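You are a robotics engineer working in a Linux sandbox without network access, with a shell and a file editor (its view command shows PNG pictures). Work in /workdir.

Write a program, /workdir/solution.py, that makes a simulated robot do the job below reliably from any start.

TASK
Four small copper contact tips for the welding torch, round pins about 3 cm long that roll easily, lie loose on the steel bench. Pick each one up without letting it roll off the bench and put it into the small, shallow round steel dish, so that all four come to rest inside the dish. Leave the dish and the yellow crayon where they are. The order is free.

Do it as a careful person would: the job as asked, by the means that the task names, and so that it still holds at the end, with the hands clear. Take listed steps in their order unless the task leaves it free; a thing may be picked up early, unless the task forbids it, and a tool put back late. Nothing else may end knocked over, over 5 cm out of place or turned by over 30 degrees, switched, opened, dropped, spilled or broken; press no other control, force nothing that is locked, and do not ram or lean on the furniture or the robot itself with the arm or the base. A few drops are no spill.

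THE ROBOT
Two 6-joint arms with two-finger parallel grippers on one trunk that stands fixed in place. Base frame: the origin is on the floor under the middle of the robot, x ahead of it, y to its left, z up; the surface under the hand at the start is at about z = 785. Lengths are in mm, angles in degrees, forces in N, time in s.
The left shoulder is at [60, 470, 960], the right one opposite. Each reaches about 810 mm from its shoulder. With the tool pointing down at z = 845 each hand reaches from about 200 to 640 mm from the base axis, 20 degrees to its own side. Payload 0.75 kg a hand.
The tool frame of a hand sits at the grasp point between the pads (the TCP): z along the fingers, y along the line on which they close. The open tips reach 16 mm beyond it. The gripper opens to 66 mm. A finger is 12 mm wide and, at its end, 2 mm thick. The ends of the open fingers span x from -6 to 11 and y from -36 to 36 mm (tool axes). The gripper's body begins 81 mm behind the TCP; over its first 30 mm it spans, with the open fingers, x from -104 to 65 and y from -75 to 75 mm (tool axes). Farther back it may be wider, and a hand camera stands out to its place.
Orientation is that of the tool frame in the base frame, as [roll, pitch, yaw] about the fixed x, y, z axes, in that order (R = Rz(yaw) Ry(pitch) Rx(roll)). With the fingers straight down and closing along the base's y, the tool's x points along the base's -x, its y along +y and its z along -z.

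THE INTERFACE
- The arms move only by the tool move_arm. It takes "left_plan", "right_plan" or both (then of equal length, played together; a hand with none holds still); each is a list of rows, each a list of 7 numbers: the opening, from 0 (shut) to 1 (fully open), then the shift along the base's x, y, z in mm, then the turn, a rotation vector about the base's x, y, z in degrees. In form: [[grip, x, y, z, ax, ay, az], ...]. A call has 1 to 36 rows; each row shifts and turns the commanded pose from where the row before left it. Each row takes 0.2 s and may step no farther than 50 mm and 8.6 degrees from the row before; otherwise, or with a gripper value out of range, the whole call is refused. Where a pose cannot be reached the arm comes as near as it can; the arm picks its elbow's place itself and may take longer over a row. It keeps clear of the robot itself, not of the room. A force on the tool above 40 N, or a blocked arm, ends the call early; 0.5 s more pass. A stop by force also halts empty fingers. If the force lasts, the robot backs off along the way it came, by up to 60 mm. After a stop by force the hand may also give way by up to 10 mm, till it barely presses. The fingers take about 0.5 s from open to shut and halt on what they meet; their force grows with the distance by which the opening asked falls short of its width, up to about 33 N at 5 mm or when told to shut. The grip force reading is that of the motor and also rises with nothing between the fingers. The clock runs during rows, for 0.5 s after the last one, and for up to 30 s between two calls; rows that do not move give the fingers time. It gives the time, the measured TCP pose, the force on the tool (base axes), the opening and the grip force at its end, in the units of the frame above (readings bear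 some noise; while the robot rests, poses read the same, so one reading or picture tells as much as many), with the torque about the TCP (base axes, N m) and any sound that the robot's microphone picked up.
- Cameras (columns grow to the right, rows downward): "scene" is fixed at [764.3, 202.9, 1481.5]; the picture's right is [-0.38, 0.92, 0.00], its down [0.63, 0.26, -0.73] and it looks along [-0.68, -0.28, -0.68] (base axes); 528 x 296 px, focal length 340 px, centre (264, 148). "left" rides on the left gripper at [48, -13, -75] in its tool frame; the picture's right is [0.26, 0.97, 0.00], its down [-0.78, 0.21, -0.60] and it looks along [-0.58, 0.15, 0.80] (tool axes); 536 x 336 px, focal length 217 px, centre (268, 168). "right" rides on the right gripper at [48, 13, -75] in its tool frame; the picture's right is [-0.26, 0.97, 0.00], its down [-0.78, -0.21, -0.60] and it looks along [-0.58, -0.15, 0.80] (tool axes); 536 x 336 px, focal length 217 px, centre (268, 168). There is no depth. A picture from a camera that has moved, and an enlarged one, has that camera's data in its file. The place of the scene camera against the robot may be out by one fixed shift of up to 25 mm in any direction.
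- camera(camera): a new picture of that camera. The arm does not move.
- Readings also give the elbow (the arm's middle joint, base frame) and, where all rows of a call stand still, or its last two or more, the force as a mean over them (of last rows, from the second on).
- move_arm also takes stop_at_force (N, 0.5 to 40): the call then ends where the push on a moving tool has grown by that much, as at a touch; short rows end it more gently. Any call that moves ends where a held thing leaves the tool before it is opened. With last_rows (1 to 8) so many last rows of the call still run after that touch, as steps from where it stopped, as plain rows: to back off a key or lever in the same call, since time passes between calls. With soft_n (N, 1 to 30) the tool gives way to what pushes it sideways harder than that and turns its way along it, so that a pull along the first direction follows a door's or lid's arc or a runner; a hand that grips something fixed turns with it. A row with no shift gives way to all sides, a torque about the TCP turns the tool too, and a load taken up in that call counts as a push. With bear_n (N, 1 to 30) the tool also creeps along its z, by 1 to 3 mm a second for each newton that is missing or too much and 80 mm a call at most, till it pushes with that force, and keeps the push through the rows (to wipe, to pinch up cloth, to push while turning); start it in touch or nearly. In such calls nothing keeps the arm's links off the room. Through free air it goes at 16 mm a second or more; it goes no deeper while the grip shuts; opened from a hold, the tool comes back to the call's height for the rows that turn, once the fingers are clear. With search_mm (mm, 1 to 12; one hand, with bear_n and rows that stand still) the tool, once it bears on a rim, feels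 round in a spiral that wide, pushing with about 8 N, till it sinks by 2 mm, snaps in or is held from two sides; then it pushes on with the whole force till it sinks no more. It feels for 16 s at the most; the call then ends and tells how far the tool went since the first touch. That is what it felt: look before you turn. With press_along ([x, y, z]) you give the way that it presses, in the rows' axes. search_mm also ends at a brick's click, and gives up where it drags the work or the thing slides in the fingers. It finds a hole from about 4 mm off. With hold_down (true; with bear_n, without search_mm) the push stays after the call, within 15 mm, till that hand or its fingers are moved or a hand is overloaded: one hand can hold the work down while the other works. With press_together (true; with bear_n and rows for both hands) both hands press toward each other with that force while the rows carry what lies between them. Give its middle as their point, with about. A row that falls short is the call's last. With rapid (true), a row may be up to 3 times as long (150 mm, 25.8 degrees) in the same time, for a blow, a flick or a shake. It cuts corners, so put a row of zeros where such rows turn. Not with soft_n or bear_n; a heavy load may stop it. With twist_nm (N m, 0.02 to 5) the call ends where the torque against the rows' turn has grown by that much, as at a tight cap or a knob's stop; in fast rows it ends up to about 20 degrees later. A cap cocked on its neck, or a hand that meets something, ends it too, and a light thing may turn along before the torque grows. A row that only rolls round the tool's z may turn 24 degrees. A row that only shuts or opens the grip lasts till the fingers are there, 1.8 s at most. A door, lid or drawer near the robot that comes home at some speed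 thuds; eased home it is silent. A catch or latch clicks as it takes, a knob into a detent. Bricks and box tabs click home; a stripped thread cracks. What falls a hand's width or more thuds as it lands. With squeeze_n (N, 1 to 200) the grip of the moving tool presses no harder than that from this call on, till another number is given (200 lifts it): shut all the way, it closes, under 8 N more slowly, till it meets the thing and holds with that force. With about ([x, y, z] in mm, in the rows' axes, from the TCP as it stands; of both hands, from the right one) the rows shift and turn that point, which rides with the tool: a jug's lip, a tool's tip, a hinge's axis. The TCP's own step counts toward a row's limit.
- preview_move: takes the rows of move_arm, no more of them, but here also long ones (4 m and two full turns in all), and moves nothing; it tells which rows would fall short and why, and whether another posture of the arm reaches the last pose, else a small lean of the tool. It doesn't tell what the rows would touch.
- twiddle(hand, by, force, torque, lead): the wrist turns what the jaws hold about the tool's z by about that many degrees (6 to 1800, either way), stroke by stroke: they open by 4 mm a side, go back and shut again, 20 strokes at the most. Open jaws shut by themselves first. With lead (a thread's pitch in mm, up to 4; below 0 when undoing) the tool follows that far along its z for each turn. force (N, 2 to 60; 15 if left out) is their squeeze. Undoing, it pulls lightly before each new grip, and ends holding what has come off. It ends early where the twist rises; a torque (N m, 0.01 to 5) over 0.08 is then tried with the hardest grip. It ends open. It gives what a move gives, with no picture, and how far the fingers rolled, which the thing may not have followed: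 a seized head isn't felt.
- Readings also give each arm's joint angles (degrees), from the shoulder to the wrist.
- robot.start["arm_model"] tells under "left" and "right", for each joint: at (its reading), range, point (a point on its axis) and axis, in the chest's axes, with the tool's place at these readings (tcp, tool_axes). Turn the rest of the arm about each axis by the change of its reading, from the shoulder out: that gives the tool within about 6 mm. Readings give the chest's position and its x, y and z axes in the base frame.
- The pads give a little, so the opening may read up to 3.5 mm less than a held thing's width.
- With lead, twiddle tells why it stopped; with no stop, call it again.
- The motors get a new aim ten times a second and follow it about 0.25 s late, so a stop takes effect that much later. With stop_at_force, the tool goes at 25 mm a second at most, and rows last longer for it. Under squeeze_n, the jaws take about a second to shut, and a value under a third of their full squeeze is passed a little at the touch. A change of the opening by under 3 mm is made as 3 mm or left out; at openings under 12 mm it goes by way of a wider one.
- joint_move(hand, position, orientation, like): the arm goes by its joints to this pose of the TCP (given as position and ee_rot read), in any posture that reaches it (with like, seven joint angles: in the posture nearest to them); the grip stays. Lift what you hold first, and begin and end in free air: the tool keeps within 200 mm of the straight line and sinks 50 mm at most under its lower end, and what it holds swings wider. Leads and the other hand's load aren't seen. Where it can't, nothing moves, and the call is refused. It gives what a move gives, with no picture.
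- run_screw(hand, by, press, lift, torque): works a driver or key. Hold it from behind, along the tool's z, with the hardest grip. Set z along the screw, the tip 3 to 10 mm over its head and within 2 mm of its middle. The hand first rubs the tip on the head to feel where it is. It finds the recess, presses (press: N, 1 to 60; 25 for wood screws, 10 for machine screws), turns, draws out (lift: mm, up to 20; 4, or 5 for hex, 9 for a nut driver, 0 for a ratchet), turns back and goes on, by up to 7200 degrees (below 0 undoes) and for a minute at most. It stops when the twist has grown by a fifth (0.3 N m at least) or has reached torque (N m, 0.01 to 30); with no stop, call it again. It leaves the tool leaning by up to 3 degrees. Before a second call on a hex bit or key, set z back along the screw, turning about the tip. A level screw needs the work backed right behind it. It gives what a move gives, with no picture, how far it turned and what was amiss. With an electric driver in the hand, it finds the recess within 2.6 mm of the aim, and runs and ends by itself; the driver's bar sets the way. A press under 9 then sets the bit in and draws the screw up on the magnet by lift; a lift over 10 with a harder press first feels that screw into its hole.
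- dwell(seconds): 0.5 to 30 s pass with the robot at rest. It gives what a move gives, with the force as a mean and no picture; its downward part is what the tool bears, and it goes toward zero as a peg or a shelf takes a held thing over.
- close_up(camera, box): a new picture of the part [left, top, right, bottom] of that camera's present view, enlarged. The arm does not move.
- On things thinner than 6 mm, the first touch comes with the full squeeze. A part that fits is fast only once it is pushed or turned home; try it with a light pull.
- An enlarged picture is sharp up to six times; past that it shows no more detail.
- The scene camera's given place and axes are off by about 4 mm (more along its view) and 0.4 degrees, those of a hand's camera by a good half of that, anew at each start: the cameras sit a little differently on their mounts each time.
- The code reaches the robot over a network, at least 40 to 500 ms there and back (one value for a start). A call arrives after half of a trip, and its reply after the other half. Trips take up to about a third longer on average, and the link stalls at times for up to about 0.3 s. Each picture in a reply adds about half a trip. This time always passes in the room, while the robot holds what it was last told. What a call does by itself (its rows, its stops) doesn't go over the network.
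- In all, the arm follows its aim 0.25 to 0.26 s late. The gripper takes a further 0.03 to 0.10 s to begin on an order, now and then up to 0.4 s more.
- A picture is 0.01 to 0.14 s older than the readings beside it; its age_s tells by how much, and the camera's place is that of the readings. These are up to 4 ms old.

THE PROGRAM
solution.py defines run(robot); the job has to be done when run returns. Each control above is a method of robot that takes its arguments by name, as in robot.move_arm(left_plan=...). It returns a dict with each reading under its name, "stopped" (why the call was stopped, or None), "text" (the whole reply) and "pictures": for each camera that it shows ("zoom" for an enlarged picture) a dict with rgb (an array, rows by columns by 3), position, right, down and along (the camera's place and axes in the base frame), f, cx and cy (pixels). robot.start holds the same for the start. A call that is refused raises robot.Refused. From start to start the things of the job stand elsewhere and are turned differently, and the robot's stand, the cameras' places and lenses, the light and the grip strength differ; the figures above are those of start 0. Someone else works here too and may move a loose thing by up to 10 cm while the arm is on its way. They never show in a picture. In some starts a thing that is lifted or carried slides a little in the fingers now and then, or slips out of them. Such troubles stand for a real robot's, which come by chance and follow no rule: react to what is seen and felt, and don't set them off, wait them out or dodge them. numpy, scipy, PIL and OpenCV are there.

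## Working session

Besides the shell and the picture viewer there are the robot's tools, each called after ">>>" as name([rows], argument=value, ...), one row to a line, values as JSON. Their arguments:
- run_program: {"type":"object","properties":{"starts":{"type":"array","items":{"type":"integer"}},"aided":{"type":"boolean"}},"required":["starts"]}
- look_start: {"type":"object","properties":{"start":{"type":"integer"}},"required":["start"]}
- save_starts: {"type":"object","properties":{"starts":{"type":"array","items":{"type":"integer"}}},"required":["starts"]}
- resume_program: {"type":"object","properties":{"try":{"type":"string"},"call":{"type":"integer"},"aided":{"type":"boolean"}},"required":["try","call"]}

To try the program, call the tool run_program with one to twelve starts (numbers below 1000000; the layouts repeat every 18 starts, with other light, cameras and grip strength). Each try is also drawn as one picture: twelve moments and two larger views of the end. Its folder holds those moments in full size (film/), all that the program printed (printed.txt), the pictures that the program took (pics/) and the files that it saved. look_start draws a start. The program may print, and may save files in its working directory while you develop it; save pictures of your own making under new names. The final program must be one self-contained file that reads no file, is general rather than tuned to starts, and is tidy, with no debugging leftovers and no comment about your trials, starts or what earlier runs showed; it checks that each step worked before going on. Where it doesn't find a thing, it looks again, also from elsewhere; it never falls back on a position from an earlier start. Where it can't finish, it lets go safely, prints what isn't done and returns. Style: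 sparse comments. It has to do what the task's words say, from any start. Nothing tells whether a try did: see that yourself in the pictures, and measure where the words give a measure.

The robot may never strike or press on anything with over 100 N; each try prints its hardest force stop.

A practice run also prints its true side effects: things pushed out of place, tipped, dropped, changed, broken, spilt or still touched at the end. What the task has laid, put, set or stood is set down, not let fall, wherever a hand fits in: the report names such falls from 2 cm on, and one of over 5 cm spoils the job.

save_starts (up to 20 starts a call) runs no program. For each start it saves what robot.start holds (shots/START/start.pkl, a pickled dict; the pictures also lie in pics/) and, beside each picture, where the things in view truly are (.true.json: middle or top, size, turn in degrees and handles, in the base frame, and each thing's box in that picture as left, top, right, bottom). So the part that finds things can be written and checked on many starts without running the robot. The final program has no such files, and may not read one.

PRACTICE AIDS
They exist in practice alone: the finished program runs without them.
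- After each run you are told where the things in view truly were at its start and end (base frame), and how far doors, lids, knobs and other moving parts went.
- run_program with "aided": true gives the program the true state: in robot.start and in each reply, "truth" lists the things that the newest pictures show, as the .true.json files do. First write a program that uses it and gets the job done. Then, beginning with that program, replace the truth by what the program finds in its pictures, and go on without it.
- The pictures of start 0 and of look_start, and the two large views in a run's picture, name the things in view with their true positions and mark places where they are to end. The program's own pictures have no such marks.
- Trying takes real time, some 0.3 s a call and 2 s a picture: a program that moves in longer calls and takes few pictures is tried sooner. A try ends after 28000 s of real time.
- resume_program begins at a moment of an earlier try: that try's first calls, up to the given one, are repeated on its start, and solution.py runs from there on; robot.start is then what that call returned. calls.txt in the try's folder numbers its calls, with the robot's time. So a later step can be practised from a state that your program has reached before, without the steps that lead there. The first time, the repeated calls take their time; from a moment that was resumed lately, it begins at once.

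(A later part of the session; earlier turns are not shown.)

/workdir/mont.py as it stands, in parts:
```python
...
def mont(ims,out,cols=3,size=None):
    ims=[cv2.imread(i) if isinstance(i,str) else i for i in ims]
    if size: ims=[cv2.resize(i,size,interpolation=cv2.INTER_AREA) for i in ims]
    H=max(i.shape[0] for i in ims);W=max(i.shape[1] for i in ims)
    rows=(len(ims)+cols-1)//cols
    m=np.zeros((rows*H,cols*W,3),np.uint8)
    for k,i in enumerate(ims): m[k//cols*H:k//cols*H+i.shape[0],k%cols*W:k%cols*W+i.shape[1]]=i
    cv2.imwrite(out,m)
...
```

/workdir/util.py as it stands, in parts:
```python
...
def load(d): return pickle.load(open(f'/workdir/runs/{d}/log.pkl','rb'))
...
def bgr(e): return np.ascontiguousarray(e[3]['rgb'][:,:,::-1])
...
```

```bash
cd /workdir && cat harness.py util.py mont.py; ls runs runs/006_start0
```

```text
# ---- debug harness ----
import pickle as _pk, functools as _ft, traceback as _tb, time as _time
_LOG=[]; _DBG=open('dbg.txt','w'); _depth=[0]
def _d(*a): print(' '*_depth[0],*a,file=_DBG,flush=True)
np.set_printoptions(precision=1,suppress=True,linewidth=200)
_stack=[]
class _Proxy:
    def __init__(s,r): s._r=r; s.start=r.start; s.Refused=r.Refused
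    def __getattr__(s,n):
        f=getattr(s._r,n)
        def g(**k):
            r=f(**k)
            if n=='move_arm':
                h='left' if 'left_plan' in k else 'right'; rows=np.array(k[h+'_plan'])
                _d(h[0],r['time_s'],len(rows),rows[:,1:4].sum(0),'->',r[h+'_position'],r[h+'_ee_rot'],'F',r[h+'_contact_force'][2],'g',r[h+'_finger_gap'],(r['stopped'] or '')[:100],'THUD' if 'heard' in r['text'] else '')
                _LOG.append(('move',h,tuple(_stack),rows,None,{a:b for a,b in r.items() if a!='text'}))
            else:
                _d('pic',sum(e[0]=='pic' for e in _LOG),k)
                _LOG.append(('pic',k['camera'],tuple(_stack),list(r['pictures'].values())[0],r.get('truth'),k))
            return r
        return g
def _short(x):
    if isinstance(x,Pin): return f'Pin({x.xy} {np.degrees(x.angle):.0f} s{x.score:.2f})'
    if isinstance(x,(list,tuple)): return '['+','.join(_short(y) for y in x)+']'
    if isinstance(x,np.ndarray) and x.size>6: return f'arr{x.shape}'
    return str(x)
def _wrap(owner,name):
    f=owner[name] if isinstance(owner,dict) else getattr(owner,name)
    def g(*a,**k):
        _stack.append(name)
        quiet=isinstance(owner,dict)
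        if not quiet: _d('>',name); _depth[0]+=1
        try:
            r=f(*a,**k)
            if r is not None: _d('=',name,_short(r))
            _LOG.append(('call',name,tuple(_stack),_short(r)))
            if name=='survey': _d('SURVEY',a[0].dish,'loose',_short(a[0].loose),'in',_short(a[0].contents))
            if name=='sight':
                arm=a[1]; _d('OFFSET',(r.xy-arm.tip[:2])@np.array([heading(arm.yaw),heading(arm.yaw+np.pi/2)]).T,'h',round(arm.tip[2]-BENCH,1),'herr',round(arm.height_error,1))
            return r
        except Exception as e:
            _d('!',name,repr(e)[:100]); raise
        finally:
            _stack.pop()
            if not quiet: _depth[0]-=1
    if isinstance(owner,dict): owner[name]=g
    else: setattr(owner,name,g)
for _n in 'survey count_from_above sweep approach sight pick carry lay relocate_dish deliver hand_over recover transfer'.split(): _wrap(Job,_n)
for _n in 'touch_down park'.split(): _wrap(Arm,_n)
for _n in 'find_pins find_dish camera_offset choose_grasp'.split(): _wrap(globals(),_n)
_run=run
def run(robot):
    _LOG.append(('start',robot.start))
    try: _run(_Proxy(robot))
    finally: _pk.dump(_LOG,open('log.pkl','wb'))
import pickle,cv2,numpy as np
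from mont import mont
def load(d): return pickle.load(open(f'/workdir/runs/{d}/log.pkl','rb'))
def pics(d,tags):
    return [e for e in load(d) if e[0]=='pic' and e[2] in tags]
def bgr(e): return np.ascontiguousarray(e[3]['rgb'][:,:,::-1])
def proj(c,P):
    d=np.asarray(P,float)-c['position']; z=d@c['along']
    return np.stack([c['cx']+c['f']*(d@c['right'])/z,c['cy']+c['f']*(d@c['down'])/z],-1)
def ortho(c,x0,x1,y0,y1,res,z):
    X,Y=np.meshgrid(np.arange(x0,x1,res),np.arange(y0,y1,res),indexing='ij')
    uv=(proj(c,np.dstack([X,Y,np.full_like(X,z)]))-0.5).astype(np.float32)
    return cv2.remap(c['rgb'],uv[...,0],uv[...,1],cv2.INTER_LINEAR)
import sys,cv2,numpy as np
def mont(ims,out,cols=3,size=None):
    ims=[cv2.imread(i) if isinstance(i,str) else i for i in ims]
    if size: ims=[cv2.resize(i,size,interpolation=cv2.INTER_AREA) for i in ims]
    H=max(i.shape[0] for i in ims);W=max(i.shape[1] for i in ims)
    rows=(len(ims)+cols-1)//cols
    m=np.zeros((rows*H,cols*W,3),np.uint8)
    for k,i in enumerate(ims): m[k//cols*H:k//cols*H+i.shape[0],k%cols*W:k%cols*W+i.shape[1]]=i
    cv2.imwrite(out,m)
if __name__=='__main__': mont(sys.argv[3:],sys.argv[1],int(sys.argv[2]))
runs:
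002_start0
003_start0
003_start1
003_start2
004_start0
004_start1
004_start2
004_start3
005_start13
005_start16
005_start17
005_start4
005_start6
005_start9
006_start0
006_start1

runs/006_start0:
calls.txt
dbg.txt
film
film.png
log.pkl
pics
printed.txt
solution.py
```

```bash
cd /workdir && sed -n 336,505p sol.py
```

```text
        return bearing(self.rotation[:, 1]) - np.pi / 2

    def outward(self, xy):
        return bearing(xy - self.shoulder[:2])

    def stretch(self, tip, rotation):
        return length(tip - WRIST_BACK * rotation[:, 2] - self.shoulder)

    def lean_for(self, tip, yaw):
        """The least lean that brings a point within easy reach."""
        return next((a for a in range(MAX_LEAN) if self.stretch(tip, tool_rotation(yaw, a)) < EASY_REACH), MAX_LEAN)

    def reaches(self, tip):
        return self.stretch(tip, tool_rotation(self.outward(tip[:2]), MAX_LEAN)) < FULL_REACH

    def move(self, shift=(0, 0, 0), turn=(0, 0, 0), stride=40, rest=0, **options):
        shift, turn = np.asarray(shift, float), np.asarray(turn, float)
        count = int(np.clip(np.ceil(max(length(shift) / stride, length(turn) / 8)), 1, 36 - rest))
        grip = self.opening / FULL_GAP
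        rows = [[grip, *(shift / count).tolist(), *(turn / count).tolist()]] * count + [[grip] + [0.0] * 6] * rest
        reply = self.robot.move_arm(**{f"{self.name}_plan": rows}, **options)
        self.read(reply)
        self.parked = False
        if self.held_width and self.gap < 0.45 * self.held_width:
            self.held_width = 0.0
            raise Dropped("a tip slipped from the fingers")
        if reply["stopped"] and "left the tool" not in reply["stopped"]:
            raise Setback(reply["stopped"])

    def error(self, tip, rotation):
        shift = tip + self.height_error * UP - rotation @ TIP - self.position
        return shift, Rotation.from_matrix(rotation @ self.rotation.T).as_rotvec(degrees=True)

    def go(self, tip, rotation, within=6.0, tries=3, stride=40):
        # The wrist cannot roll through the side that faces its shoulder, so long turns go the other way.
        outward = self.outward(self.tip[:2])
        now, then = (wrap(yaw - outward) for yaw in (self.yaw, bearing(rotation[:, 1]) - np.pi / 2))
        if abs(then - now) > np.radians(150):
            self.move(turn=np.degrees(then - now) / 2 * UP)
        for _ in range(tries):
            self.move(*self.error(tip, rotation), stride=stride, rest=1)
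            shift, turn = self.error(tip, rotation)
            if length(shift) < within and length(turn) < 4:
                break

    def rise(self, height, stride=20):
        """Draw the fingers back along their length until they are this high over the bench."""
        back = -self.rotation[:, 2] / abs(self.rotation[2, 2])
        for _ in range(4):
            missing = BENCH + height - self.tip[2]
            if missing < 3:
                break
            # Friction swallows the first part of a move that reverses the joints.
            self.move(back * missing + UP * np.clip(self.push + 8, 0, 14), stride=stride)

    def set_opening(self, opening, **options):
        self.opening = opening
        self.move(rest=3, **options)

    def touch_down(self, target, rotation, overshoot):
        """Creep down on a point until the fingers stop under a growing push; True if they do.

        Joint friction swamps the force reading, so the touch is told mainly by the halt.
        """
        slope = rotation[:, 2] / rotation[2, 2]
        free_push, halts, waits = [min(self.push, 6.0)], 0, 0
        for _ in range(60):
            before = self.tip[2]
            height = before - target[2]
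            if height < -overshoot:
                return False
            shift, turn = self.error(target + slope * height, rotation)
            drop = 3.0 if height > 7 else 1.5
            if 4 < height < 10 and length(shift[:2]) > 1.5 and waits < 5:
                drop, waits = 0.0, waits + 1
            gain = 0.0 if halts else 0.8
            self.move(gain * np.clip(shift * [1, 1, 0], -4, 4) - slope * drop, 0.6 * gain * turn)
            level = np.median(free_push)
            if before - self.tip[2] > 0.45 * max(drop, 1):
                free_push.append(self.push)
                halts = 0
            elif drop and self.push > level + 1:
                halts += 1
            if (halts >= 2 and self.push > level + 4) or (halts and self.push > level + 9):
                if self.push > level + 7:
                    self.move(UP * min((self.push - level - 4) / 3, 4))
                return True
        return False

    def park(self):
        if not self.parked:
            self.rise(LOOK_HEIGHT)
            self.opening = FULL_GAP
            self.go(np.array([235, np.sign(self.shoulder[1]) * 330, BENCH + 280]), tool_rotation(0), within=30)
            self.parked = True

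    def look(self, point=None, zoom=1, calibrate=False):
        """A hand camera picture, enlarged around a point if one is given, with the fingers masked."""
        if point is None:
            picture = self.robot.camera(camera=self.name)["pictures"][self.name]
        else:
            frame = View(self.robot.start["pictures"][self.name])
            frame.eye = self.position + self.rotation @ self.camera_place
            frame.axes = self.camera_axes @ self.rotation.T
            box = frame.box(frame.project(point), zoom)
            picture = self.robot.close_up(camera=self.name, box=box)["pictures"]["zoom"]
        view = View(picture)
        self.rotation = Rotation.from_matrix(view.axes.T @ self.camera_axes).as_matrix()
        self.position = view.eye - self.rotation @ self.camera_place
        if calibrate:
            offset, quality = camera_offset(view, self.position, self.rotation, self.gap)
            if quality > 0.55:
                self.camera_offsets.append(offset)
        if self.camera_offsets:
            view.eye += self.rotation @ np.median(self.camera_offsets, axis=0)
        for side in (-1, 1):
            view.hide(self.position + np.r_[finger(self.gap, side, 0), finger(self.gap, side, 72)] @ self.rotation.T)
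        view.eye -= self.height_error * UP
        return view


@dataclass
class Grasp:
    turn: float  # of the tool from the pin's axis: across the pin, or end to end
    lean: float
    width: float
    opening: float

    def rotation(self, pin):
        return tool_rotation(pin.angle + self.turn, self.lean)

    def point(self, pin):
        return at_height(pin.xy, BENCH + 4.5 * abs(np.sin(np.radians(self.lean))))

    def clearance(self, pin, dish, clutter):
        """Room left between the fingers and the dish or low things on the bench."""
        def outline(heights):
            corners = np.array([finger(self.opening, side, h) for h in heights for side in (-1, 1)])
            points = np.linspace(corners, np.roll(corners, 1, axis=1), 4).reshape(-1, 3)
            return self.point(pin) + (points - TIP) @ self.rotation(pin).T

        points = outline(range(0, 70, 5))
        height = points[:, 2] - BENCH
        wall = np.interp(height, [0, FLOOR_HEIGHT, RIM_HEIGHT], [FLOOR_RADIUS, FLOOR_RADIUS + 3, RIM_RADIUS + 2])
        room = np.hypot(length(points[:, :2] - dish) - wall, np.maximum(height - RIM_HEIGHT - 2, 0))
        room = np.where((length(points[:, :2] - dish) < wall) & (height < RIM_HEIGHT + 2), -room, room).min()
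        if len(clutter):
            room = min(room, length(outline((0, 8))[:, None, :2] - clutter).min() - 1)
        return room


def choose_grasp(arm, pin, dish, clutter):
    """The plainest grasp that is in reach and keeps the fingers clear."""
    ranked = []
    for quarter, lean, slack in itertools.product(range(4), (0, 8, -8, 16, -16, 24, -24, -32), (17, 10)):
        width = PIN_LENGTH if quarter % 2 else 2 * PIN_RADIUS
        grasp = Grasp(quarter * np.pi / 2, lean, width, width + slack)
        twist = abs(np.degrees(wrap(pin.angle + grasp.turn - arm.outward(pin.xy) / 2)))
        stretch = arm.stretch(grasp.point(pin), grasp.rotation(pin))
        if twist < 135 and stretch < FULL_REACH:
            room = grasp.clearance(pin, dish, clutter)
            cost = (twist / 60 + abs(lean) / 4 + 8 * (quarter % 2) + (17 - slack) / 3
                    + max(stretch - EASY_REACH, 0) / 4 + 3 * max(7 - room, 0))
            ranked.append((cost, room, grasp))
    if not ranked:
        raise Setback("a tip is out of reach")
    _, room, grasp = min(ranked, key=lambda entry: entry[0])
    if room < -3:
        raise Setback("no room for the fingers beside a tip")
    return grasp
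```

View /workdir/runs/006_start0/film.png

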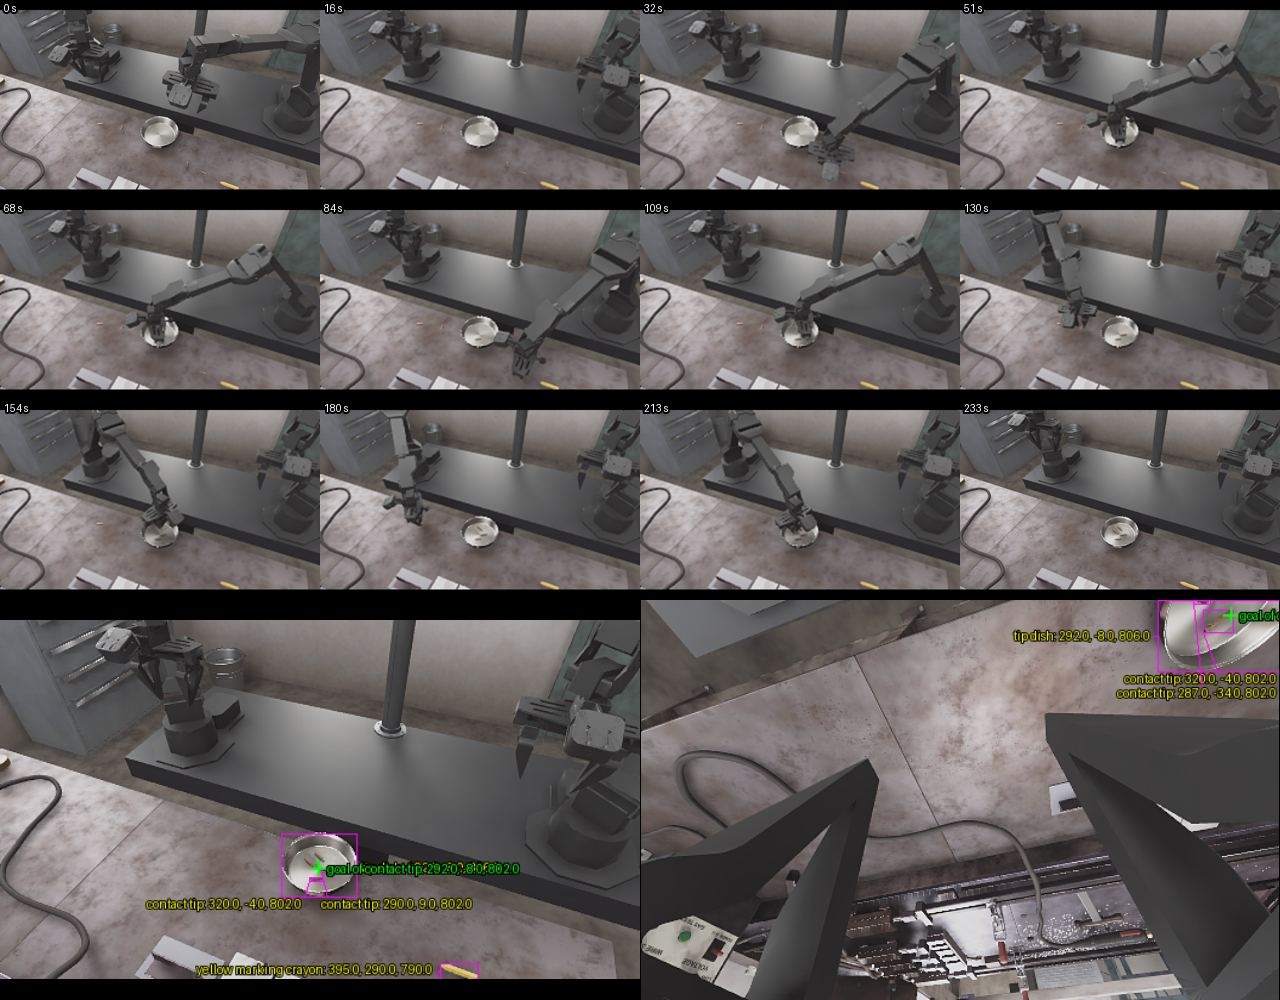

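```bash
cd /workdir && grep -E "SURVEY|OFFSET|!|THUD|> (transfer|lay|count|sweep)|= (lay|choose|camera_off)" runs/006_start0/dbg.txt | cut -c1-260
```

```text
  SURVEY [278.8   0. ] loose [Pin([364.7 144. ] 193 s0.80),Pin([369.8 200.3] 86 s0.76),Pin([ 302.8 -166.8] 194 s0.75),Pin([ 319.1 -265.2] 298 s0.65)] in []
 > transfer
    = camera_offset [[-0.9  1.3 -0.9],0.905137]
    = choose_grasp Grasp(turn=3.141592653589793, lean=0, width=7.2, opening=24.2)
    = camera_offset [[-0.9  1.3 -0.9],0.9118903]
    OFFSET [-4.4  1. ] h 48.3 herr 0.0
    OFFSET [-3.7 -3. ] h 14.4 herr 0.0
    OFFSET [ 0.4 -0.6] h -0.3 herr -0.8
   > lay
    = lay True
 > transfer
    = camera_offset [[-1.2  1.1 -1. ],0.9504984]
    = choose_grasp Grasp(turn=3.141592653589793, lean=0, width=7.2, opening=24.2)
    = camera_offset [[-0.9  1.3 -0.9],0.9643945]
    OFFSET [ 4.9 -2.3] h 45.4 herr -0.8
    OFFSET [ 3.  -0.6] h 14.8 herr -0.8
    OFFSET [ 1.3 -1.1] h -0.1 herr -0.6
   > lay
    = lay True
 > transfer
    = camera_offset [[-2.9  1.6 -1.8],0.87368864]
    = choose_grasp Grasp(turn=3.141592653589793, lean=0, width=7.2, opening=24.2)
    = camera_offset [[-3.1  1.5 -1.9],0.9624293]
    OFFSET [3.1 2. ] h 45.0 herr 0.0
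    OFFSET [1.6 0.3] h 14.8 herr 0.0
    OFFSET [ 0.8 -0.2] h 0.2 herr -0.2
   > lay
    = lay True
 > transfer
    = camera_offset [[-2.9  1.6 -1.8],0.8435096]
    = choose_grasp Grasp(turn=0.0, lean=0, width=7.2, opening=24.2)
    = camera_offset [[-2.9  1.6 -1.8],0.9499652]
    OFFSET [-0.6  1.5] h 46.4 herr -0.2
    OFFSET [-0.4  1.8] h 14.5 herr -0.2
    OFFSET [-1.8  0.2] h 0.1 herr 0.2
   > lay
    = lay True
  SURVEY [293.8  -3.8] loose [] in [Pin([28.7  3.2] 118 s0.90),Pin([-1.4 16.6] 117 s0.83),Pin([-24.2 -11.4] 242 s0.83),Pin([ -3.8 -27.1] 59 s0.83)]
```

```bash
cd /workdir && cat > lastdish.py <<'E'
import sys,cv2,numpy as np
from util import *
ims=[]
for d in sys.argv[2:]:
    L=[e for e in load(d) if e[0]=='pic' and e[1]=='scene']
    k=max(i for i,e in enumerate(L) if 'box' not in e[5])
    im=bgr(L[k+1]).copy(); im=cv2.resize(im,(528,296)); cv2.putText(im,d,(5,20),0,0.6,(0,255,0),2); ims.append(im)
mont(ims,sys.argv[1],3 if len(ims)<10 else 4,size=(400,224) if len(ims)>4 else None)
E
python3 lastdish.py /tmp/m.png 006_start0 006_start1; grep -E "SURVEY|OFFSET|!|THUD|> (transfer|lay|count|sweep)|= (lay|choose|camera_off)" runs/006_start1/dbg.txt | cut -c1-260
```

```text
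  SURVEY [363.8  41.2] loose [Pin([335.5 291. ] 293 s0.78),Pin([468.7 174.9] 37 s0.75),Pin([ 431.  -297.6] 246 s0.70),Pin([ 370.6 -125.3] 170 s0.56)] in []
 > transfer
    = camera_offset [[-1.2  0.8 -1. ],0.89056605]
    = choose_grasp Grasp(turn=0.0, lean=0, width=7.2, opening=24.2)
    = camera_offset [[-1.4  0.9 -1.2],0.80766916]
    OFFSET [-2.9  4.4] h 46.2 herr 0.0
    OFFSET [0.1 2.2] h 12.5 herr 0.0
    OFFSET [-1.7  0.4] h -0.1 herr 1.1
   > lay
    = lay True
 > transfer
    = camera_offset [[-1.4  0.9 -1.2],0.84449387]
    = choose_grasp Grasp(turn=0.0, lean=0, width=7.2, opening=24.2)
    = camera_offset [[-1.6  0.2 -1.2],0.6431808]
    OFFSET [6.3 0.8] h 42.8 herr 1.1
    OFFSET [ 1.1 -1.2] h 14.3 herr 1.1
    OFFSET [ 1.5 -0.4] h -0.2 herr 1.2
   > lay
    = lay True
 > transfer
    = camera_offset [[-1.5 -2.2 -1.5],0.65330327]
    = choose_grasp Grasp(turn=3.141592653589793, lean=0, width=7.2, opening=24.2)
    = camera_offset [[-1.4 -1.7 -1.3],0.67911536]
    OFFSET [-4.4 -2. ] h 50.8 herr 0.0
    OFFSET [-0.  -2.6] h 15.3 herr 0.0
    OFFSET [-2.  -1.3] h -0.2 herr 0.9
   > lay
    = lay True
 > transfer
    = camera_offset [[-1.5 -2.2 -1.5],0.6624964]
    = choose_grasp Grasp(turn=3.141592653589793, lean=0, width=7.2, opening=24.2)
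    = camera_offset [[-1.6 -1.7 -1.5],0.643903]
    OFFSET [4.5 2.2] h 44.0 herr 0.9
    OFFSET [ 2.5 -2.1] h 17.2 herr 0.9
    OFFSET [1.3 2. ] h 0.1 herr 1.0
   > lay
    = lay True
  SURVEY [346.2  36.2] loose [] in [Pin([-16.2 -13.9] 240 s0.88),Pin([-3.8 17.1] 301 s0.80),Pin([ 10.1 -19.8] 238 s0.78),Pin([22.1 -1.3] 303 s0.75)]
```

View /tmp/m.png

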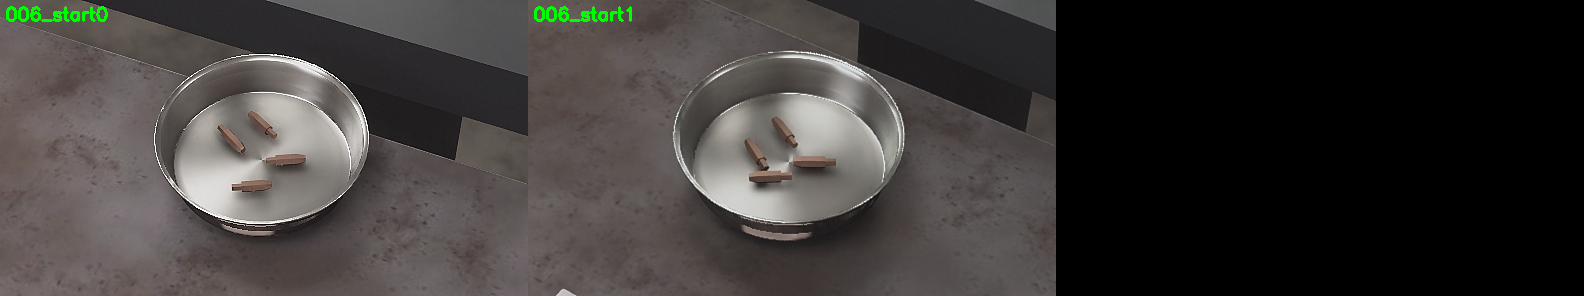

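>>> run_program(starts=[20,21,23,25,26,28,29,30])

```text
start 20: the program ran to its end; ended at 262 s after 224 calls; force stops 0; side effects: none; picture: runs/007_start20/film.png
truly, at the start (base frame, mm): contact tip middle [458.0, 193.0, 788.0], turned -58.0 degrees; tip dish middle [349.0, -71.0, 806.0], turned 133.0 degrees; contact tip middle [414.0, 203.0, 788.0], turned 130.0 degrees; contact tip middle [494.0, -143.0, 788.0], turned 153.0 degrees; contact tip middle [301.0, -373.0, 788.0], turned 58.0 degrees; yellow marking crayon middle [395.0, 290.0, 790.0], turned -90.0 degrees; channel offcut middle [610.0, 56.0, 810.0], turned -92.0 degrees; fillet base plate middle [570.0, -150.0, 787.0], turned -90.0 degrees; angle bracket middle [587.0, -150.0, 804.0], turned -90.0 degrees; channel offcut middle [610.0, -21.0, 810.0], turned -90.0 degrees; butt joint plate middle [564.0, 290.0, 787.0], turned -90.0 degrees; butt joint plate middle [616.0, 290.0, 787.0], turned -90.0 degrees
truly, at the end (base frame, mm): contact tip middle [361.0, -48.0, 802.0], turned -58.0 degrees; tip dish middle [349.0, -71.0, 806.0], turned 134.0 degrees; contact tip middle [334.0, -60.0, 802.0], turned 119.0 degrees; contact tip middle [380.0, -82.0, 802.0], turned -128.0 degrees; contact tip middle [354.0, -92.0, 802.0], turned 54.0 degrees; yellow marking crayon middle [395.0, 290.0, 790.0], turned -90.0 degrees
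truly, parts that move: near clamp arm turns from 0 (shut) to 85 (open) degrees: 1.3 at the start, 1.3 to 1.3 on the way, 1.3 at the end; near clamp handle turns from 0 (shut) to 60 (open) degrees: -0 at the start, -0 to -0 on the way, -0 at the end
Setback: the fingers did not come down on the bench
All four contact tips are in the dish.

start 21: the program ran to its end; ended at 214 s after 196 calls; force stops 0; side effects: none; picture: runs/007_start21/film.png
truly, at the start (base frame, mm): contact tip middle [361.0, 175.0, 788.0], turned -66.0 degrees; tip dish middle [344.0, 47.0, 806.0], turned -165.0 degrees; contact tip middle [417.0, 168.0, 788.0], turned 8.0 degrees; contact tip middle [363.0, -90.0, 788.0], turned -51.0 degrees; contact tip middle [335.0, -234.0, 788.0], turned 9.0 degrees; yellow marking crayon middle [395.0, 340.0, 790.0], turned -90.0 degrees; channel offcut middle [610.0, 106.0, 810.0], turned -92.0 degrees; channel offcut middle [610.0, 29.0, 810.0], turned -90.0 degrees; butt joint plate middle [564.0, 340.0, 787.0], turned -90.0 degrees; fillet base plate middle [570.0, -100.0, 787.0], turned -90.0 degrees; angle bracket middle [587.0, -100.0, 804.0], turned -90.0 degrees; butt joint plate middle [616.0, 340.0, 787.0], turned -90.0 degrees
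truly, at the end (base frame, mm): contact tip middle [338.0, 71.0, 802.0], turned -55.0 degrees; tip dish middle [344.0, 47.0, 806.0], turned -165.0 degrees; contact tip middle [368.0, 46.0, 802.0], turned -54.0 degrees; contact tip middle [335.0, 32.0, 802.0], turned 57.0 degrees; contact tip middle [355.0, 23.0, 802.0], turned 54.0 degrees; yellow marking crayon middle [395.0, 340.0, 790.0], turned -90.0 degrees
truly, parts that move: near clamp arm turns from 0 (shut) to 85 (open) degrees: 1.3 at the start, 1.3 to 1.3 on the way, 1.3 at the end
All four contact tips are in the dish.

start 23: the program ran to its end; ended at 777 s after 606 calls; force stops 0; side effects: none; picture: runs/007_start23/film.png
truly, at the start (base frame, mm): contact tip middle [448.0, 138.0, 788.0], turned 81.0 degrees; tip dish middle [382.0, 1.0, 806.0], turned 87.0 degrees; contact tip middle [391.0, 131.0, 788.0], turned -3.0 degrees; contact tip middle [447.0, -166.0, 788.0], turned -4.0 degrees; yellow marking crayon middle [395.0, 290.0, 790.0], turned -90.0 degrees; angle bracket middle [587.0, -150.0, 804.0], turned -90.0 degrees; fillet base plate middle [570.0, -150.0, 787.0], turned -90.0 degrees; channel offcut middle [610.0, 56.0, 810.0], turned -92.0 degrees; channel offcut middle [610.0, -21.0, 810.0], turned -90.0 degrees; butt joint plate middle [564.0, 290.0, 787.0], turned -90.0 degrees; butt joint plate middle [616.0, 290.0, 787.0], turned -90.0 degrees; near frame rail middle [745.0, -108.0, 869.0], turned -90.0 degrees
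truly, at the end (base frame, mm): tip dish middle [428.0, 22.0, 806.0], turned 77.0 degrees; contact tip middle [391.0, 132.0, 788.0], turned -5.0 degrees; yellow marking crayon middle [395.0, 290.0, 790.0], turned -90.0 degrees; butt joint plate middle [564.0, 290.0, 787.0], turned -90.0 degrees
truly, parts that move: near clamp arm turns from 0 (shut) to 85 (open) degrees: 1.3 at the start, 1.3 to 1.3 on the way, 1.3 at the end; near clamp handle turns from 0 (shut) to 60 (open) degrees: -0 at the start, -0 to -0 on the way, -0 at the end; first ram pusher slides from 0 (shut) to 25 (open) mm: 21.7 at the start, 21.7 to 21.7 on the way, 21.7 at the end
Setback: the fingers did not come down on the bench
Setback: the fingers did not come down on the bench
Setback: the fingers did not come down on the bench
Setback: the fingers did not come down on the bench
Setback: the fingers did not come down on the bench
Setback: the fingers did not come down on the bench
Setback: the fingers did not come down on the bench
Setback: the fingers did not come down on the bench
Not done: only 3 of 4 contact tips are seen in the dish.

start 25: the program ran to its end; ended at 288 s after 220 calls; force stops 0; side effects: none; picture: runs/007_start25/film.png
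truly, at the start (base frame, mm): contact tip middle [354.0, 198.0, 788.0], turned -72.0 degrees; tip dish middle [339.0, 18.0, 806.0], turned -180.0 degrees; contact tip middle [399.0, 125.0, 788.0], turned -5.0 degrees; contact tip middle [354.0, -138.0, 788.0], turned 65.0 degrees; contact tip middle [428.0, -331.0, 788.0], turned -114.0 degrees; yellow marking crayon middle [395.0, 240.0, 790.0], turned -90.0 degrees; butt joint plate middle [564.0, 240.0, 787.0], turned -90.0 degrees; channel offcut middle [610.0, 6.0, 810.0], turned -92.0 degrees; butt joint plate middle [616.0, 240.0, 787.0], turned -90.0 degrees; channel offcut middle [610.0, -71.0, 810.0], turned -90.0 degrees; angle bracket middle [587.0, -200.0, 804.0], turned -90.0 degrees; fillet base plate middle [570.0, -200.0, 787.0], turned -90.0 degrees
truly, at the end (base frame, mm): contact tip middle [367.0, 17.0, 802.0], turned -54.0 degrees; tip dish middle [339.0, 17.0, 806.0], turned -180.0 degrees; contact tip middle [332.0, 38.0, 802.0], turned -56.0 degrees; contact tip middle [325.0, 15.0, 802.0], turned 62.0 degrees; contact tip middle [344.0, -10.0, 802.0], turned -121.0 degrees; yellow marking crayon middle [395.0, 240.0, 790.0], turned -90.0 degrees
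truly, parts that move: near clamp arm turns from 0 (shut) to 85 (open) degrees: 1.3 at the start, 1.3 to 1.3 on the way, 1.3 at the end; near clamp handle turns from 0 (shut) to 60 (open) degrees: -0 at the start, -0 to -0 on the way, -0 at the end
Setback: the fingers did not come down on the bench
All four contact tips are in the dish.

start 26: the program ran to its end; ended at 244 s after 251 calls; force stops 0; side effects: none; picture: runs/007_start26/film.png
truly, at the start (base frame, mm): contact tip middle [330.0, 213.0, 788.0], turned 13.0 degrees; tip dish middle [354.0, -7.0, 806.0], turned -4.0 degrees; contact tip middle [369.0, 189.0, 788.0], turned 103.0 degrees; contact tip middle [348.0, -167.0, 788.0], turned -48.0 degrees; contact tip middle [365.0, -282.0, 788.0], turned -100.0 degrees; yellow marking crayon middle [395.0, 290.0, 790.0], turned -90.0 degrees; angle bracket middle [587.0, -150.0, 804.0], turned -90.0 degrees; fillet base plate middle [570.0, -150.0, 787.0], turned -90.0 degrees; channel offcut middle [610.0, 56.0, 810.0], turned -92.0 degrees; channel offcut middle [610.0, -21.0, 810.0], turned -90.0 degrees; butt joint plate middle [564.0, 290.0, 787.0], turned -90.0 degrees; butt joint plate middle [616.0, 290.0, 787.0], turned -90.0 degrees; near frame rail middle [745.0, -108.0, 869.0], turned -90.0 degrees
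truly, at the end (base frame, mm): contact tip middle [381.0, -11.0, 802.0], turned -61.0 degrees; tip dish middle [354.0, -7.0, 806.0], turned -3.0 degrees; contact tip middle [349.0, 6.0, 802.0], turned 117.0 degrees; contact tip middle [351.0, -30.0, 802.0], turned 54.0 degrees; contact tip middle [325.0, -7.0, 802.0], turned -122.0 degrees; yellow marking crayon middle [395.0, 290.0, 790.0], turned -90.0 degrees
truly, parts that move: near clamp arm turns from 0 (shut) to 85 (open) degrees: 1.3 at the start, 1.3 to 1.3 on the way, 1.3 at the end
Setback: the fingers did not come down on the bench
Setback: the fingers did not come down on the bench
All four contact tips are in the dish.

start 28: the program ran to its end; ended at 172 s after 179 calls; force stops 0; side effects: none; picture: runs/007_start28/film.png
truly, at the start (base frame, mm): contact tip middle [333.0, 167.0, 788.0], turned 166.0 degrees; tip dish middle [356.0, -16.0, 806.0], turned -162.0 degrees; contact tip middle [457.0, 152.0, 788.0], turned 10.0 degrees; contact tip middle [334.0, -149.0, 788.0], turned 110.0 degrees; contact tip middle [406.0, -201.0, 788.0], turned -13.0 degrees; yellow marking crayon middle [395.0, 290.0, 790.0], turned -90.0 degrees; channel offcut middle [610.0, 56.0, 810.0], turned -92.0 degrees; channel offcut middle [610.0, -21.0, 810.0], turned -90.0 degrees; butt joint plate middle [564.0, 290.0, 787.0], turned -90.0 degrees; fillet base plate middle [570.0, -150.0, 787.0], turned -90.0 degrees; angle bracket middle [587.0, -150.0, 804.0], turned -90.0 degrees; butt joint plate middle [616.0, 290.0, 787.0], turned -90.0 degrees
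truly, at the end (base frame, mm): contact tip middle [350.0, -3.0, 802.0], turned 122.0 degrees; tip dish middle [356.0, -16.0, 806.0], turned -162.0 degrees; contact tip middle [380.0, -13.0, 802.0], turned -56.0 degrees; contact tip middle [359.0, -31.0, 802.0], turned 57.0 degrees; contact tip middle [331.0, -26.0, 802.0], turned 59.0 degrees; yellow marking crayon middle [395.0, 290.0, 790.0], turned -90.0 degrees
truly, parts that move: near clamp arm turns from 0 (shut) to 85 (open) degrees: 1.3 at the start, 1.3 to 1.3 on the way, 1.3 at the end; near clamp handle turns from 0 (shut) to 60 (open) degrees: -0 at the start, -0 to -0 on the way, -0 at the end
All four contact tips are in the dish.

start 29: the program ran to its end; ended at 198 s after 196 calls; force stops 0; side effects: none; picture: runs/007_start29/film.png
truly, at the start (base frame, mm): contact tip middle [356.0, 112.0, 788.0], turned 102.0 degrees; tip dish middle [417.0, -51.0, 806.0], turned 87.0 degrees; contact tip middle [362.0, 212.0, 788.0], turned 9.0 degrees; contact tip middle [323.0, -214.0, 788.0], turned 154.0 degrees; contact tip middle [433.0, -232.0, 788.0], turned -108.0 degrees; yellow marking crayon middle [395.0, 240.0, 790.0], turned -90.0 degrees; fillet base plate middle [570.0, -200.0, 787.0], turned -90.0 degrees; angle bracket middle [587.0, -200.0, 804.0], turned -90.0 degrees; channel offcut middle [610.0, -71.0, 810.0], turned -90.0 degrees; channel offcut middle [610.0, 6.0, 810.0], turned -92.0 degrees; butt joint plate middle [564.0, 240.0, 787.0], turned -90.0 degrees; butt joint plate middle [616.0, 240.0, 787.0], turned -90.0 degrees
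truly, at the end (base frame, mm): contact tip middle [403.0, -34.0, 802.0], turned 126.0 degrees; tip dish middle [416.0, -49.0, 806.0], turned 88.0 degrees; contact tip middle [433.0, -29.0, 802.0], turned -52.0 degrees; contact tip middle [437.0, -62.0, 802.0], turned -132.0 degrees; contact tip middle [404.0, -70.0, 802.0], turned -130.0 degrees; yellow marking crayon middle [395.0, 240.0, 790.0], turned -90.0 degrees
truly, parts that move: near clamp arm turns from 0 (shut) to 85 (open) degrees: 1.3 at the start, 1.3 to 1.3 on the way, 1.3 at the end; near clamp handle turns from 0 (shut) to 60 (open) degrees: -0 at the start, -0 to -0 on the way, -0 at the end
All four contact tips are in the dish.

start 30: the program ran to its end; ended at 196 s after 204 calls; force stops 0; side effects: none; picture: runs/007_start30/film.png
truly, at the start (base frame, mm): contact tip middle [388.0, 97.0, 788.0], turned -100.0 degrees; tip dish middle [316.0, -59.0, 806.0], turned -87.0 degrees; contact tip middle [399.0, 227.0, 788.0], turned 87.0 degrees; contact tip middle [477.0, -99.0, 788.0], turned 83.0 degrees; contact tip middle [416.0, -234.0, 788.0], turned 47.0 degrees; yellow marking crayon middle [395.0, 290.0, 790.0], turned -90.0 degrees; fillet base plate middle [570.0, -150.0, 787.0], turned -90.0 degrees; angle bracket middle [587.0, -150.0, 804.0], turned -90.0 degrees; channel offcut middle [610.0, 56.0, 810.0], turned -92.0 degrees; channel offcut middle [610.0, -21.0, 810.0], turned -90.0 degrees; butt joint plate middle [564.0, 290.0, 787.0], turned -90.0 degrees; butt joint plate middle [616.0, 290.0, 787.0], turned -90.0 degrees
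truly, at the end (base frame, mm): contact tip middle [296.0, -70.0, 802.0], turned -66.0 degrees; tip dish middle [316.0, -58.0, 806.0], turned -87.0 degrees; contact tip middle [329.0, -82.0, 802.0], turned 115.0 degrees; contact tip middle [326.0, -41.0, 802.0], turned 54.0 degrees; contact tip middle [350.0, -66.0, 802.0], turned 51.0 degrees; yellow marking crayon middle [395.0, 290.0, 790.0], turned -90.0 degrees
truly, parts that move: near clamp arm turns from 0 (shut) to 85 (open) degrees: 1.3 at the start, 1.3 to 1.3 on the way, 1.3 at the end; near clamp handle turns from 0 (shut) to 60 (open) degrees: -0 at the start, -0 to -0 on the way, -0 at the end
All four contact tips are in the dish.
```

```bash
cd /workdir && grep -E "SURVEY|OFFSET|!|THUD|> (transfer|lay|count|sweep)|= (lay|choose|find_dish)" runs/007_start23/dbg.txt | cut -c1-220 | head -90
```

```text
  = find_dish [393.8  -7.5]
  = find_dish [395.   -7.5]
  SURVEY [395.   -7.5] loose [Pin([404.7 122.3] -3 s0.76),Pin([ 319.1 -166.9] 79 s0.66),Pin([461.9 129.1] 80 s0.65),Pin([ 460.7 -178. ] -2 s0.63)] in []
 > transfer
    = find_dish [361.2   8.8]
    = choose_grasp Grasp(turn=0.0, lean=0, width=7.2, opening=24.2)
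    OFFSET [7.3 7. ] h 43.6 herr 0.0
    OFFSET [ 3.7 -2.2] h 6.4 herr 0.0
   ! pick Setback('the fingers did not come down on the bench')
  = find_dish [446.2  17.5]
  = find_dish [442.5  15. ]
  SURVEY [442.5  15. ] loose [Pin([404.7 122.3] -4 s0.76),Pin([462.  129.2] 79 s0.66),Pin([ 319.2 -166.8] 79 s0.66),Pin([ 460.8 -178. ] -3 s0.60)] in []
 > transfer
    = find_dish [413.8  41.2]
    = choose_grasp Grasp(turn=0.0, lean=-8, width=7.2, opening=24.2)
    OFFSET [ 1.6 -7.4] h 53.7 herr 0.0
    OFFSET [ 0.4 -6.9] h 14.4 herr 0.0
    OFFSET [-0.8  1. ] h 0.7 herr 3.4
    = find_dish [423.2  27.5]
   > lay
    = lay True
 > transfer
    = choose_grasp Grasp(turn=0.0, lean=0, width=7.2, opening=24.2)
    OFFSET [0.2 2.3] h 44.6 herr 0.0
    OFFSET [0.2 0.5] h 14.1 herr 0.0
    OFFSET [-0.9  0.8] h 0.1 herr -0.1
    = find_dish [429.  22.]
   > lay
    = lay True
 > transfer
    = choose_grasp Grasp(turn=0.0, lean=0, width=7.2, opening=24.2)
    OFFSET [-0.7  1.9] h 44.6 herr -0.1
    OFFSET [0.1 0.4] h 14.5 herr -0.1
    OFFSET [-0.2 -0.2] h -0.3 herr 0.0
    = find_dish [434.2  25.2]
   > lay
    = lay True
 > transfer
    = find_dish [421.9  20.2]
    = choose_grasp Grasp(turn=0.0, lean=16, width=7.2, opening=24.2)
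    OFFSET [15.7 12.1] h 43.9 herr 3.4
    OFFSET [7.  2.3] h 19.6 herr 3.4
    OFFSET [6.3 1.8] h 1.8 herr -1.7
   ! pick Setback('the fingers did not come down on the bench')
  = find_dish [431.2  30. ]
  = find_dish [427.5  27.5]
  SURVEY [427.5  27.5] loose [Pin([391.2 136.9] -3 s0.75)] in [Pin([-14.8 -17. ] 54 s0.90),Pin([-9.1 17.9] 56 s0.84),Pin([10.8 14.4] 309 s0.61)]
 > transfer
    = find_dish [427.4  22.5]
    = choose_grasp Grasp(turn=0.0, lean=16, width=7.2, opening=24.2)
    OFFSET [15.1 12.7] h 44.2 herr 3.4
    OFFSET [7.1 3. ] h 19.5 herr 3.4
    OFFSET [6.4 2.5] h 1.8 herr -1.7
   ! pick Setback('the fingers did not come down on the bench')
  = find_dish [431.2  30. ]
  = find_dish [427.5  27.5]
  SURVEY [427.5  27.5] loose [Pin([391.3 136.8] -3 s0.76)] in [Pin([-14.8 -17. ] 54 s0.90),Pin([-9.1 17.9] 55 s0.84),Pin([10.9 14.5] 308 s0.65)]
 > count_from_above
  = find_dish [413.8  18.8]
  = find_dish [407.9  23.8]
  = find_dish [415.4  21.2]
 > sweep
  = find_dish [395.2  28.8]
 > transfer
    = find_dish [422.7  26.2]
    = choose_grasp Grasp(turn=0.0, lean=8, width=7.2, opening=17.2)
    OFFSET [12.9  6.2] h 42.3 herr 3.4
    OFFSET [3.1 2. ] h 18.7 herr 3.4
    OFFSET [3.4 2.4] h 0.9 herr -0.1
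   ! pick Setback('the fingers did not come down on the bench')
  = find_dish [430.  30.]
  = find_dish [427.5  27.5]
  SURVEY [427.5  27.5] loose [Pin([391.3 136.8] -4 s0.76)] in [Pin([-15. -17.] 55 s0.90),Pin([-9.1 17.9] 55 s0.85),Pin([10.8 14.4] 309 s0.66)]
 > count_from_above
  = find_dish [413.1  18.8]
  = find_dish [407.7  23.8]
  = find_dish [415.2  21.2]
 > sweep
  = find_dish [394.8  28.8]
 > transfer
    = find_dish [420.7  25. ]
    = choose_grasp Grasp(turn=0.0, lean=8, width=7.2, opening=17.2)
    OFFSET [13.8 10.5] h 45.8 herr 3.4
    OFFSET [6.3 1.2] h 15.8 herr 3.4
    OFFSET [5.  0.8] h 0.9 herr -0.2
   ! pick Setback('the fingers did not come down on the bench')
  = find_dish [430.  30.]
  = find_dish [427.5  27.5]
  SURVEY [427.5  27.5] loose [Pin([390.9 137.9] -5 s0.74)] in [Pin([-15. -17.] 55 s0.92),Pin([-9.1 17.9] 56 s0.85),Pin([10.8 14.4] 308 s0.67)]
 > transfer
```

View /workdir/runs/007_start23/film.png

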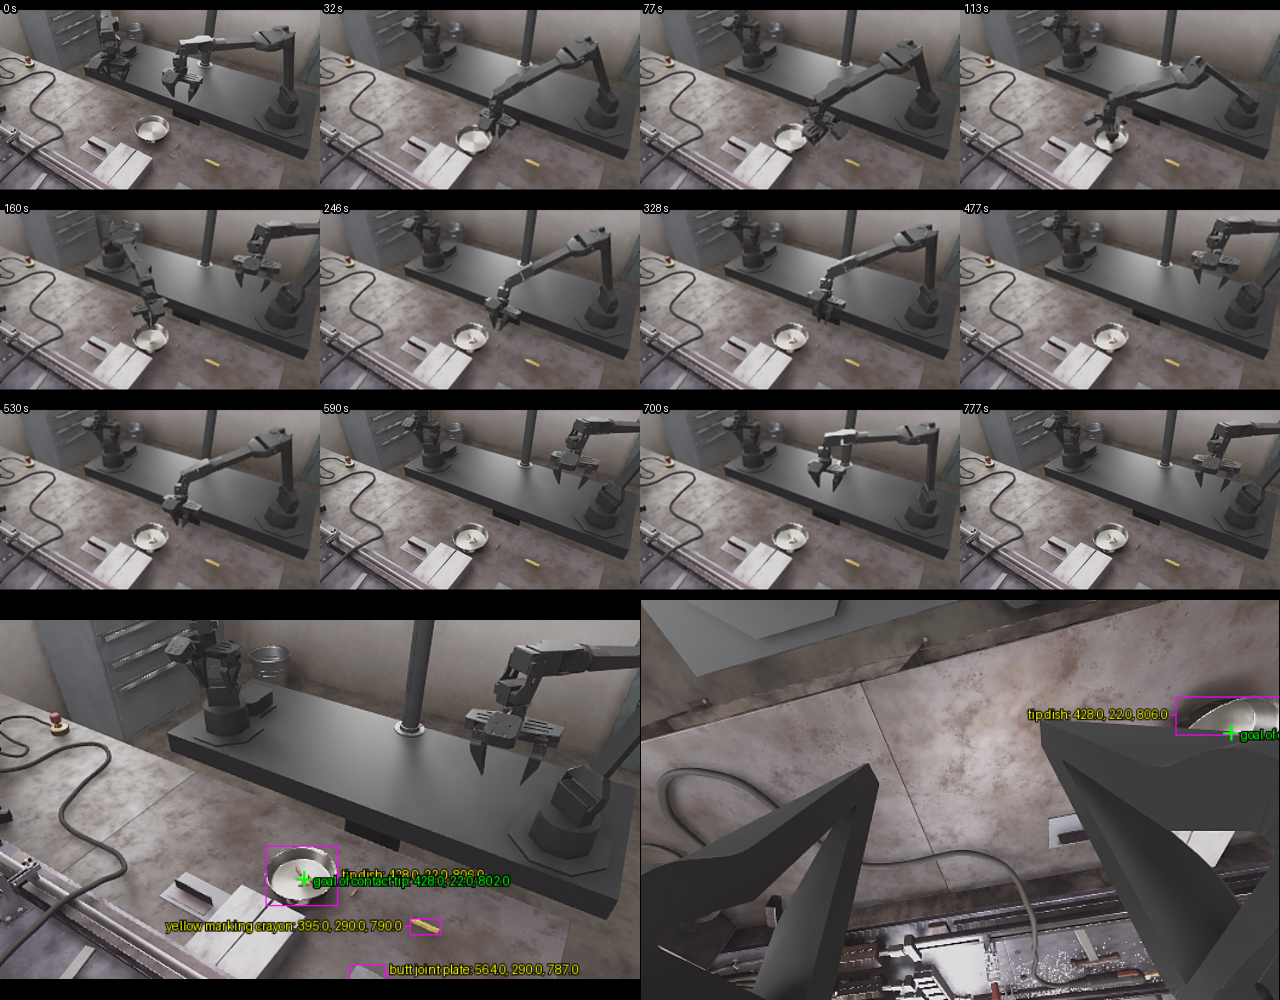

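```bash
cd /workdir && awk '/> transfer/{n++} n==1' runs/007_start23/dbg.txt | cut -c1-170 | head -70
```

```text
 > transfer
  > park
  > pick
   > approach
    l 24.9 10 [ 178.5 -205.4 -175.3] -> [415.3, 127.9, 909.1] [-179.7, 0.3, 177.1] F -1.9 g 66.1  
    pic 13 {'camera': 'left'}
    = camera_offset [[-1.9 -1.  -1.2],0.9464007]
    = find_dish [361.2   8.8]
    pic 14 {'camera': 'left', 'box': [131, 0, 399, 168]}
    = find_pins [Pin([378.9 127.1] -1 s0.83),Pin([435.  136.4] 86 s0.72)]
    = choose_grasp Grasp(turn=0.0, lean=0, width=7.2, opening=24.2)
    = approach [Pin([378.9 127.1] -1 s0.83),Grasp(turn=0.0, lean=0, width=7.2, opening=24.2)]
   l 28.0 3 [-32.7  -0.3 -27.8] -> [382.3, 127.9, 867.0] [178.5, -1.3, 179.3] F -2.4 g 24.4  
   l 29.2 2 [ 0.1 -0.8 14. ] -> [382.2, 127.5, 879.6] [179.9, -0.1, 179.3] F -2.5 g 24.4  
   l 30.6 3 [  0.2  -0.4 -33.6] -> [384.5, 124.8, 866.6] [-178.4, 1.5, 179.3] F 6.3 g 24.4  
   l 31.9 2 [ -2.1   2.3 -20.6] -> [381.2, 127.4, 844.3] [-179.9, 0.0, 179.6] F 5.8 g 24.4  
   > sight
    pic 15 {'camera': 'left', 'box': [135, 25, 403, 193]}
    = camera_offset [[-1.3 -1.  -0.7],0.7108516]
    = find_pins [Pin([385.2 134.4] 1 s0.80)]
    = sight Pin([385.2 134.4] 1 s0.80)
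    OFFSET [7.3 7. ] h 43.6 herr 0.0
   l 34.3 5 [  7.4   7.  -28.6] -> [384.6, 129.4, 826.3] [-179.5, 0.3, -180.0] F 18.6 g 22.6  
   l 35.8 3 [  4.1   5.  -10.3] -> [391.1, 138.7, 807.0] [179.4, 0.0, -178.8] F 6.9 g 23.8  
   l 37.2 3 [-2.4 -4.3  9. ] -> [390.1, 138.5, 807.0] [179.3, -0.2, -178.7] F -0.7 g 24.1  
   > sight
    pic 16 {'camera': 'left', 'box': [157, 58, 371, 192]}
    = find_pins [Pin([390.1 136.4] 1 s0.72)]
    = sight Pin([390.1 136.4] 1 s0.72)
    OFFSET [ 3.7 -2.2] h 6.4 herr 0.0
   > touch_down
    l 38.8 1 [ 3.  -1.6  0. ] -> [390.0, 137.3, 808.6] [179.4, -0.4, -178.7] F 1.7 g 23.5  
    l 39.8 1 [ 2.9 -0.7  0. ] -> [391.7, 135.6, 810.4] [179.9, -0.4, -178.9] F 5.8 g 23.8  
    l 40.8 1 [1.5 0.7 0. ] -> [393.2, 135.3, 811.3] [180.0, -0.3, -179.0] F 4.8 g 23.5  
    l 41.8 1 [ 0.3  0.9 -3. ] -> [396.3, 134.9, 811.5] [-179.5, 0.2, -178.7] F 8.7 g 23.5  
    l 42.9 1 [0.  0.  1.8] -> [396.4, 135.1, 811.3] [-179.5, 0.2, -178.7] F 6.1 g 23.8  
    = touch_down True
   ! pick Setback('the fingers did not come down on the bench')
  > recover
   l 44.9 6 [ -0.4   0.9 113.7] -> [395.0, 137.2, 904.5] [179.0, -1.1, -178.5] F -9.3 g 24.4  
   l 45.9 1 [-0.   0.1  6.4] -> [395.0, 137.4, 911.0] [179.0, -1.2, -178.5] F -8.1 g 24.4  
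  = transfer False
 > survey
  > park
   l 48.5 9 [-156.5  192.6  170. ] -> [244.0, 322.8, 1100.5] [-178.6, 1.3, 179.9] F 5.5 g 66.1  
  > park
  pic 17 {'camera': 'scene'}
  = find_dish [446.2  17.5]
  pic 18 {'camera': 'scene', 'box': [174, 171, 325, 256]}
  = find_dish [442.5  15. ]
  = find_pins []
  pic 19 {'camera': 'scene', 'box': [0, 66, 176, 164]}
  = find_pins []
  pic 20 {'camera': 'scene', 'box': [0, 132, 176, 230]}
  = find_pins []
  pic 21 {'camera': 'scene', 'box': [0, 197, 176, 296]}
  = find_pins []
  pic 22 {'camera': 'scene', 'box': [117, 66, 293, 164]}
  = find_pins []
  pic 23 {'camera': 'scene', 'box': [117, 132, 293, 230]}
  = find_pins [Pin([ 319.2 -166.8] 79 s0.66),Pin([408.3 121.3] 4 s0.64),Pin([ 460.8 -178. ] -3 s0.60)]
  pic 24 {'camera': 'scene', 'box': [117, 197, 293, 296]}
  = find_pins [Pin([461.9 129.1] 79 s0.65),Pin([407.6 121.5] 3 s0.64)]
  pic 25 {'camera': 'scene', 'box': [235, 66, 411, 164]}
  = find_pins []
  pic 26 {'camera': 'scene', 'box': [235, 132, 411, 230]}
  = find_pins [Pin([404.7 122.3] -4 s0.76)]
  pic 27 {'camera': 'scene', 'box': [235, 197, 411, 296]}
  = find_pins [Pin([404.7 122.1] -3 s0.74),Pin([462.  129.2] 79 s0.66)]
  pic 28 {'camera': 'scene', 'box': [352, 132, 528, 230]}
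```

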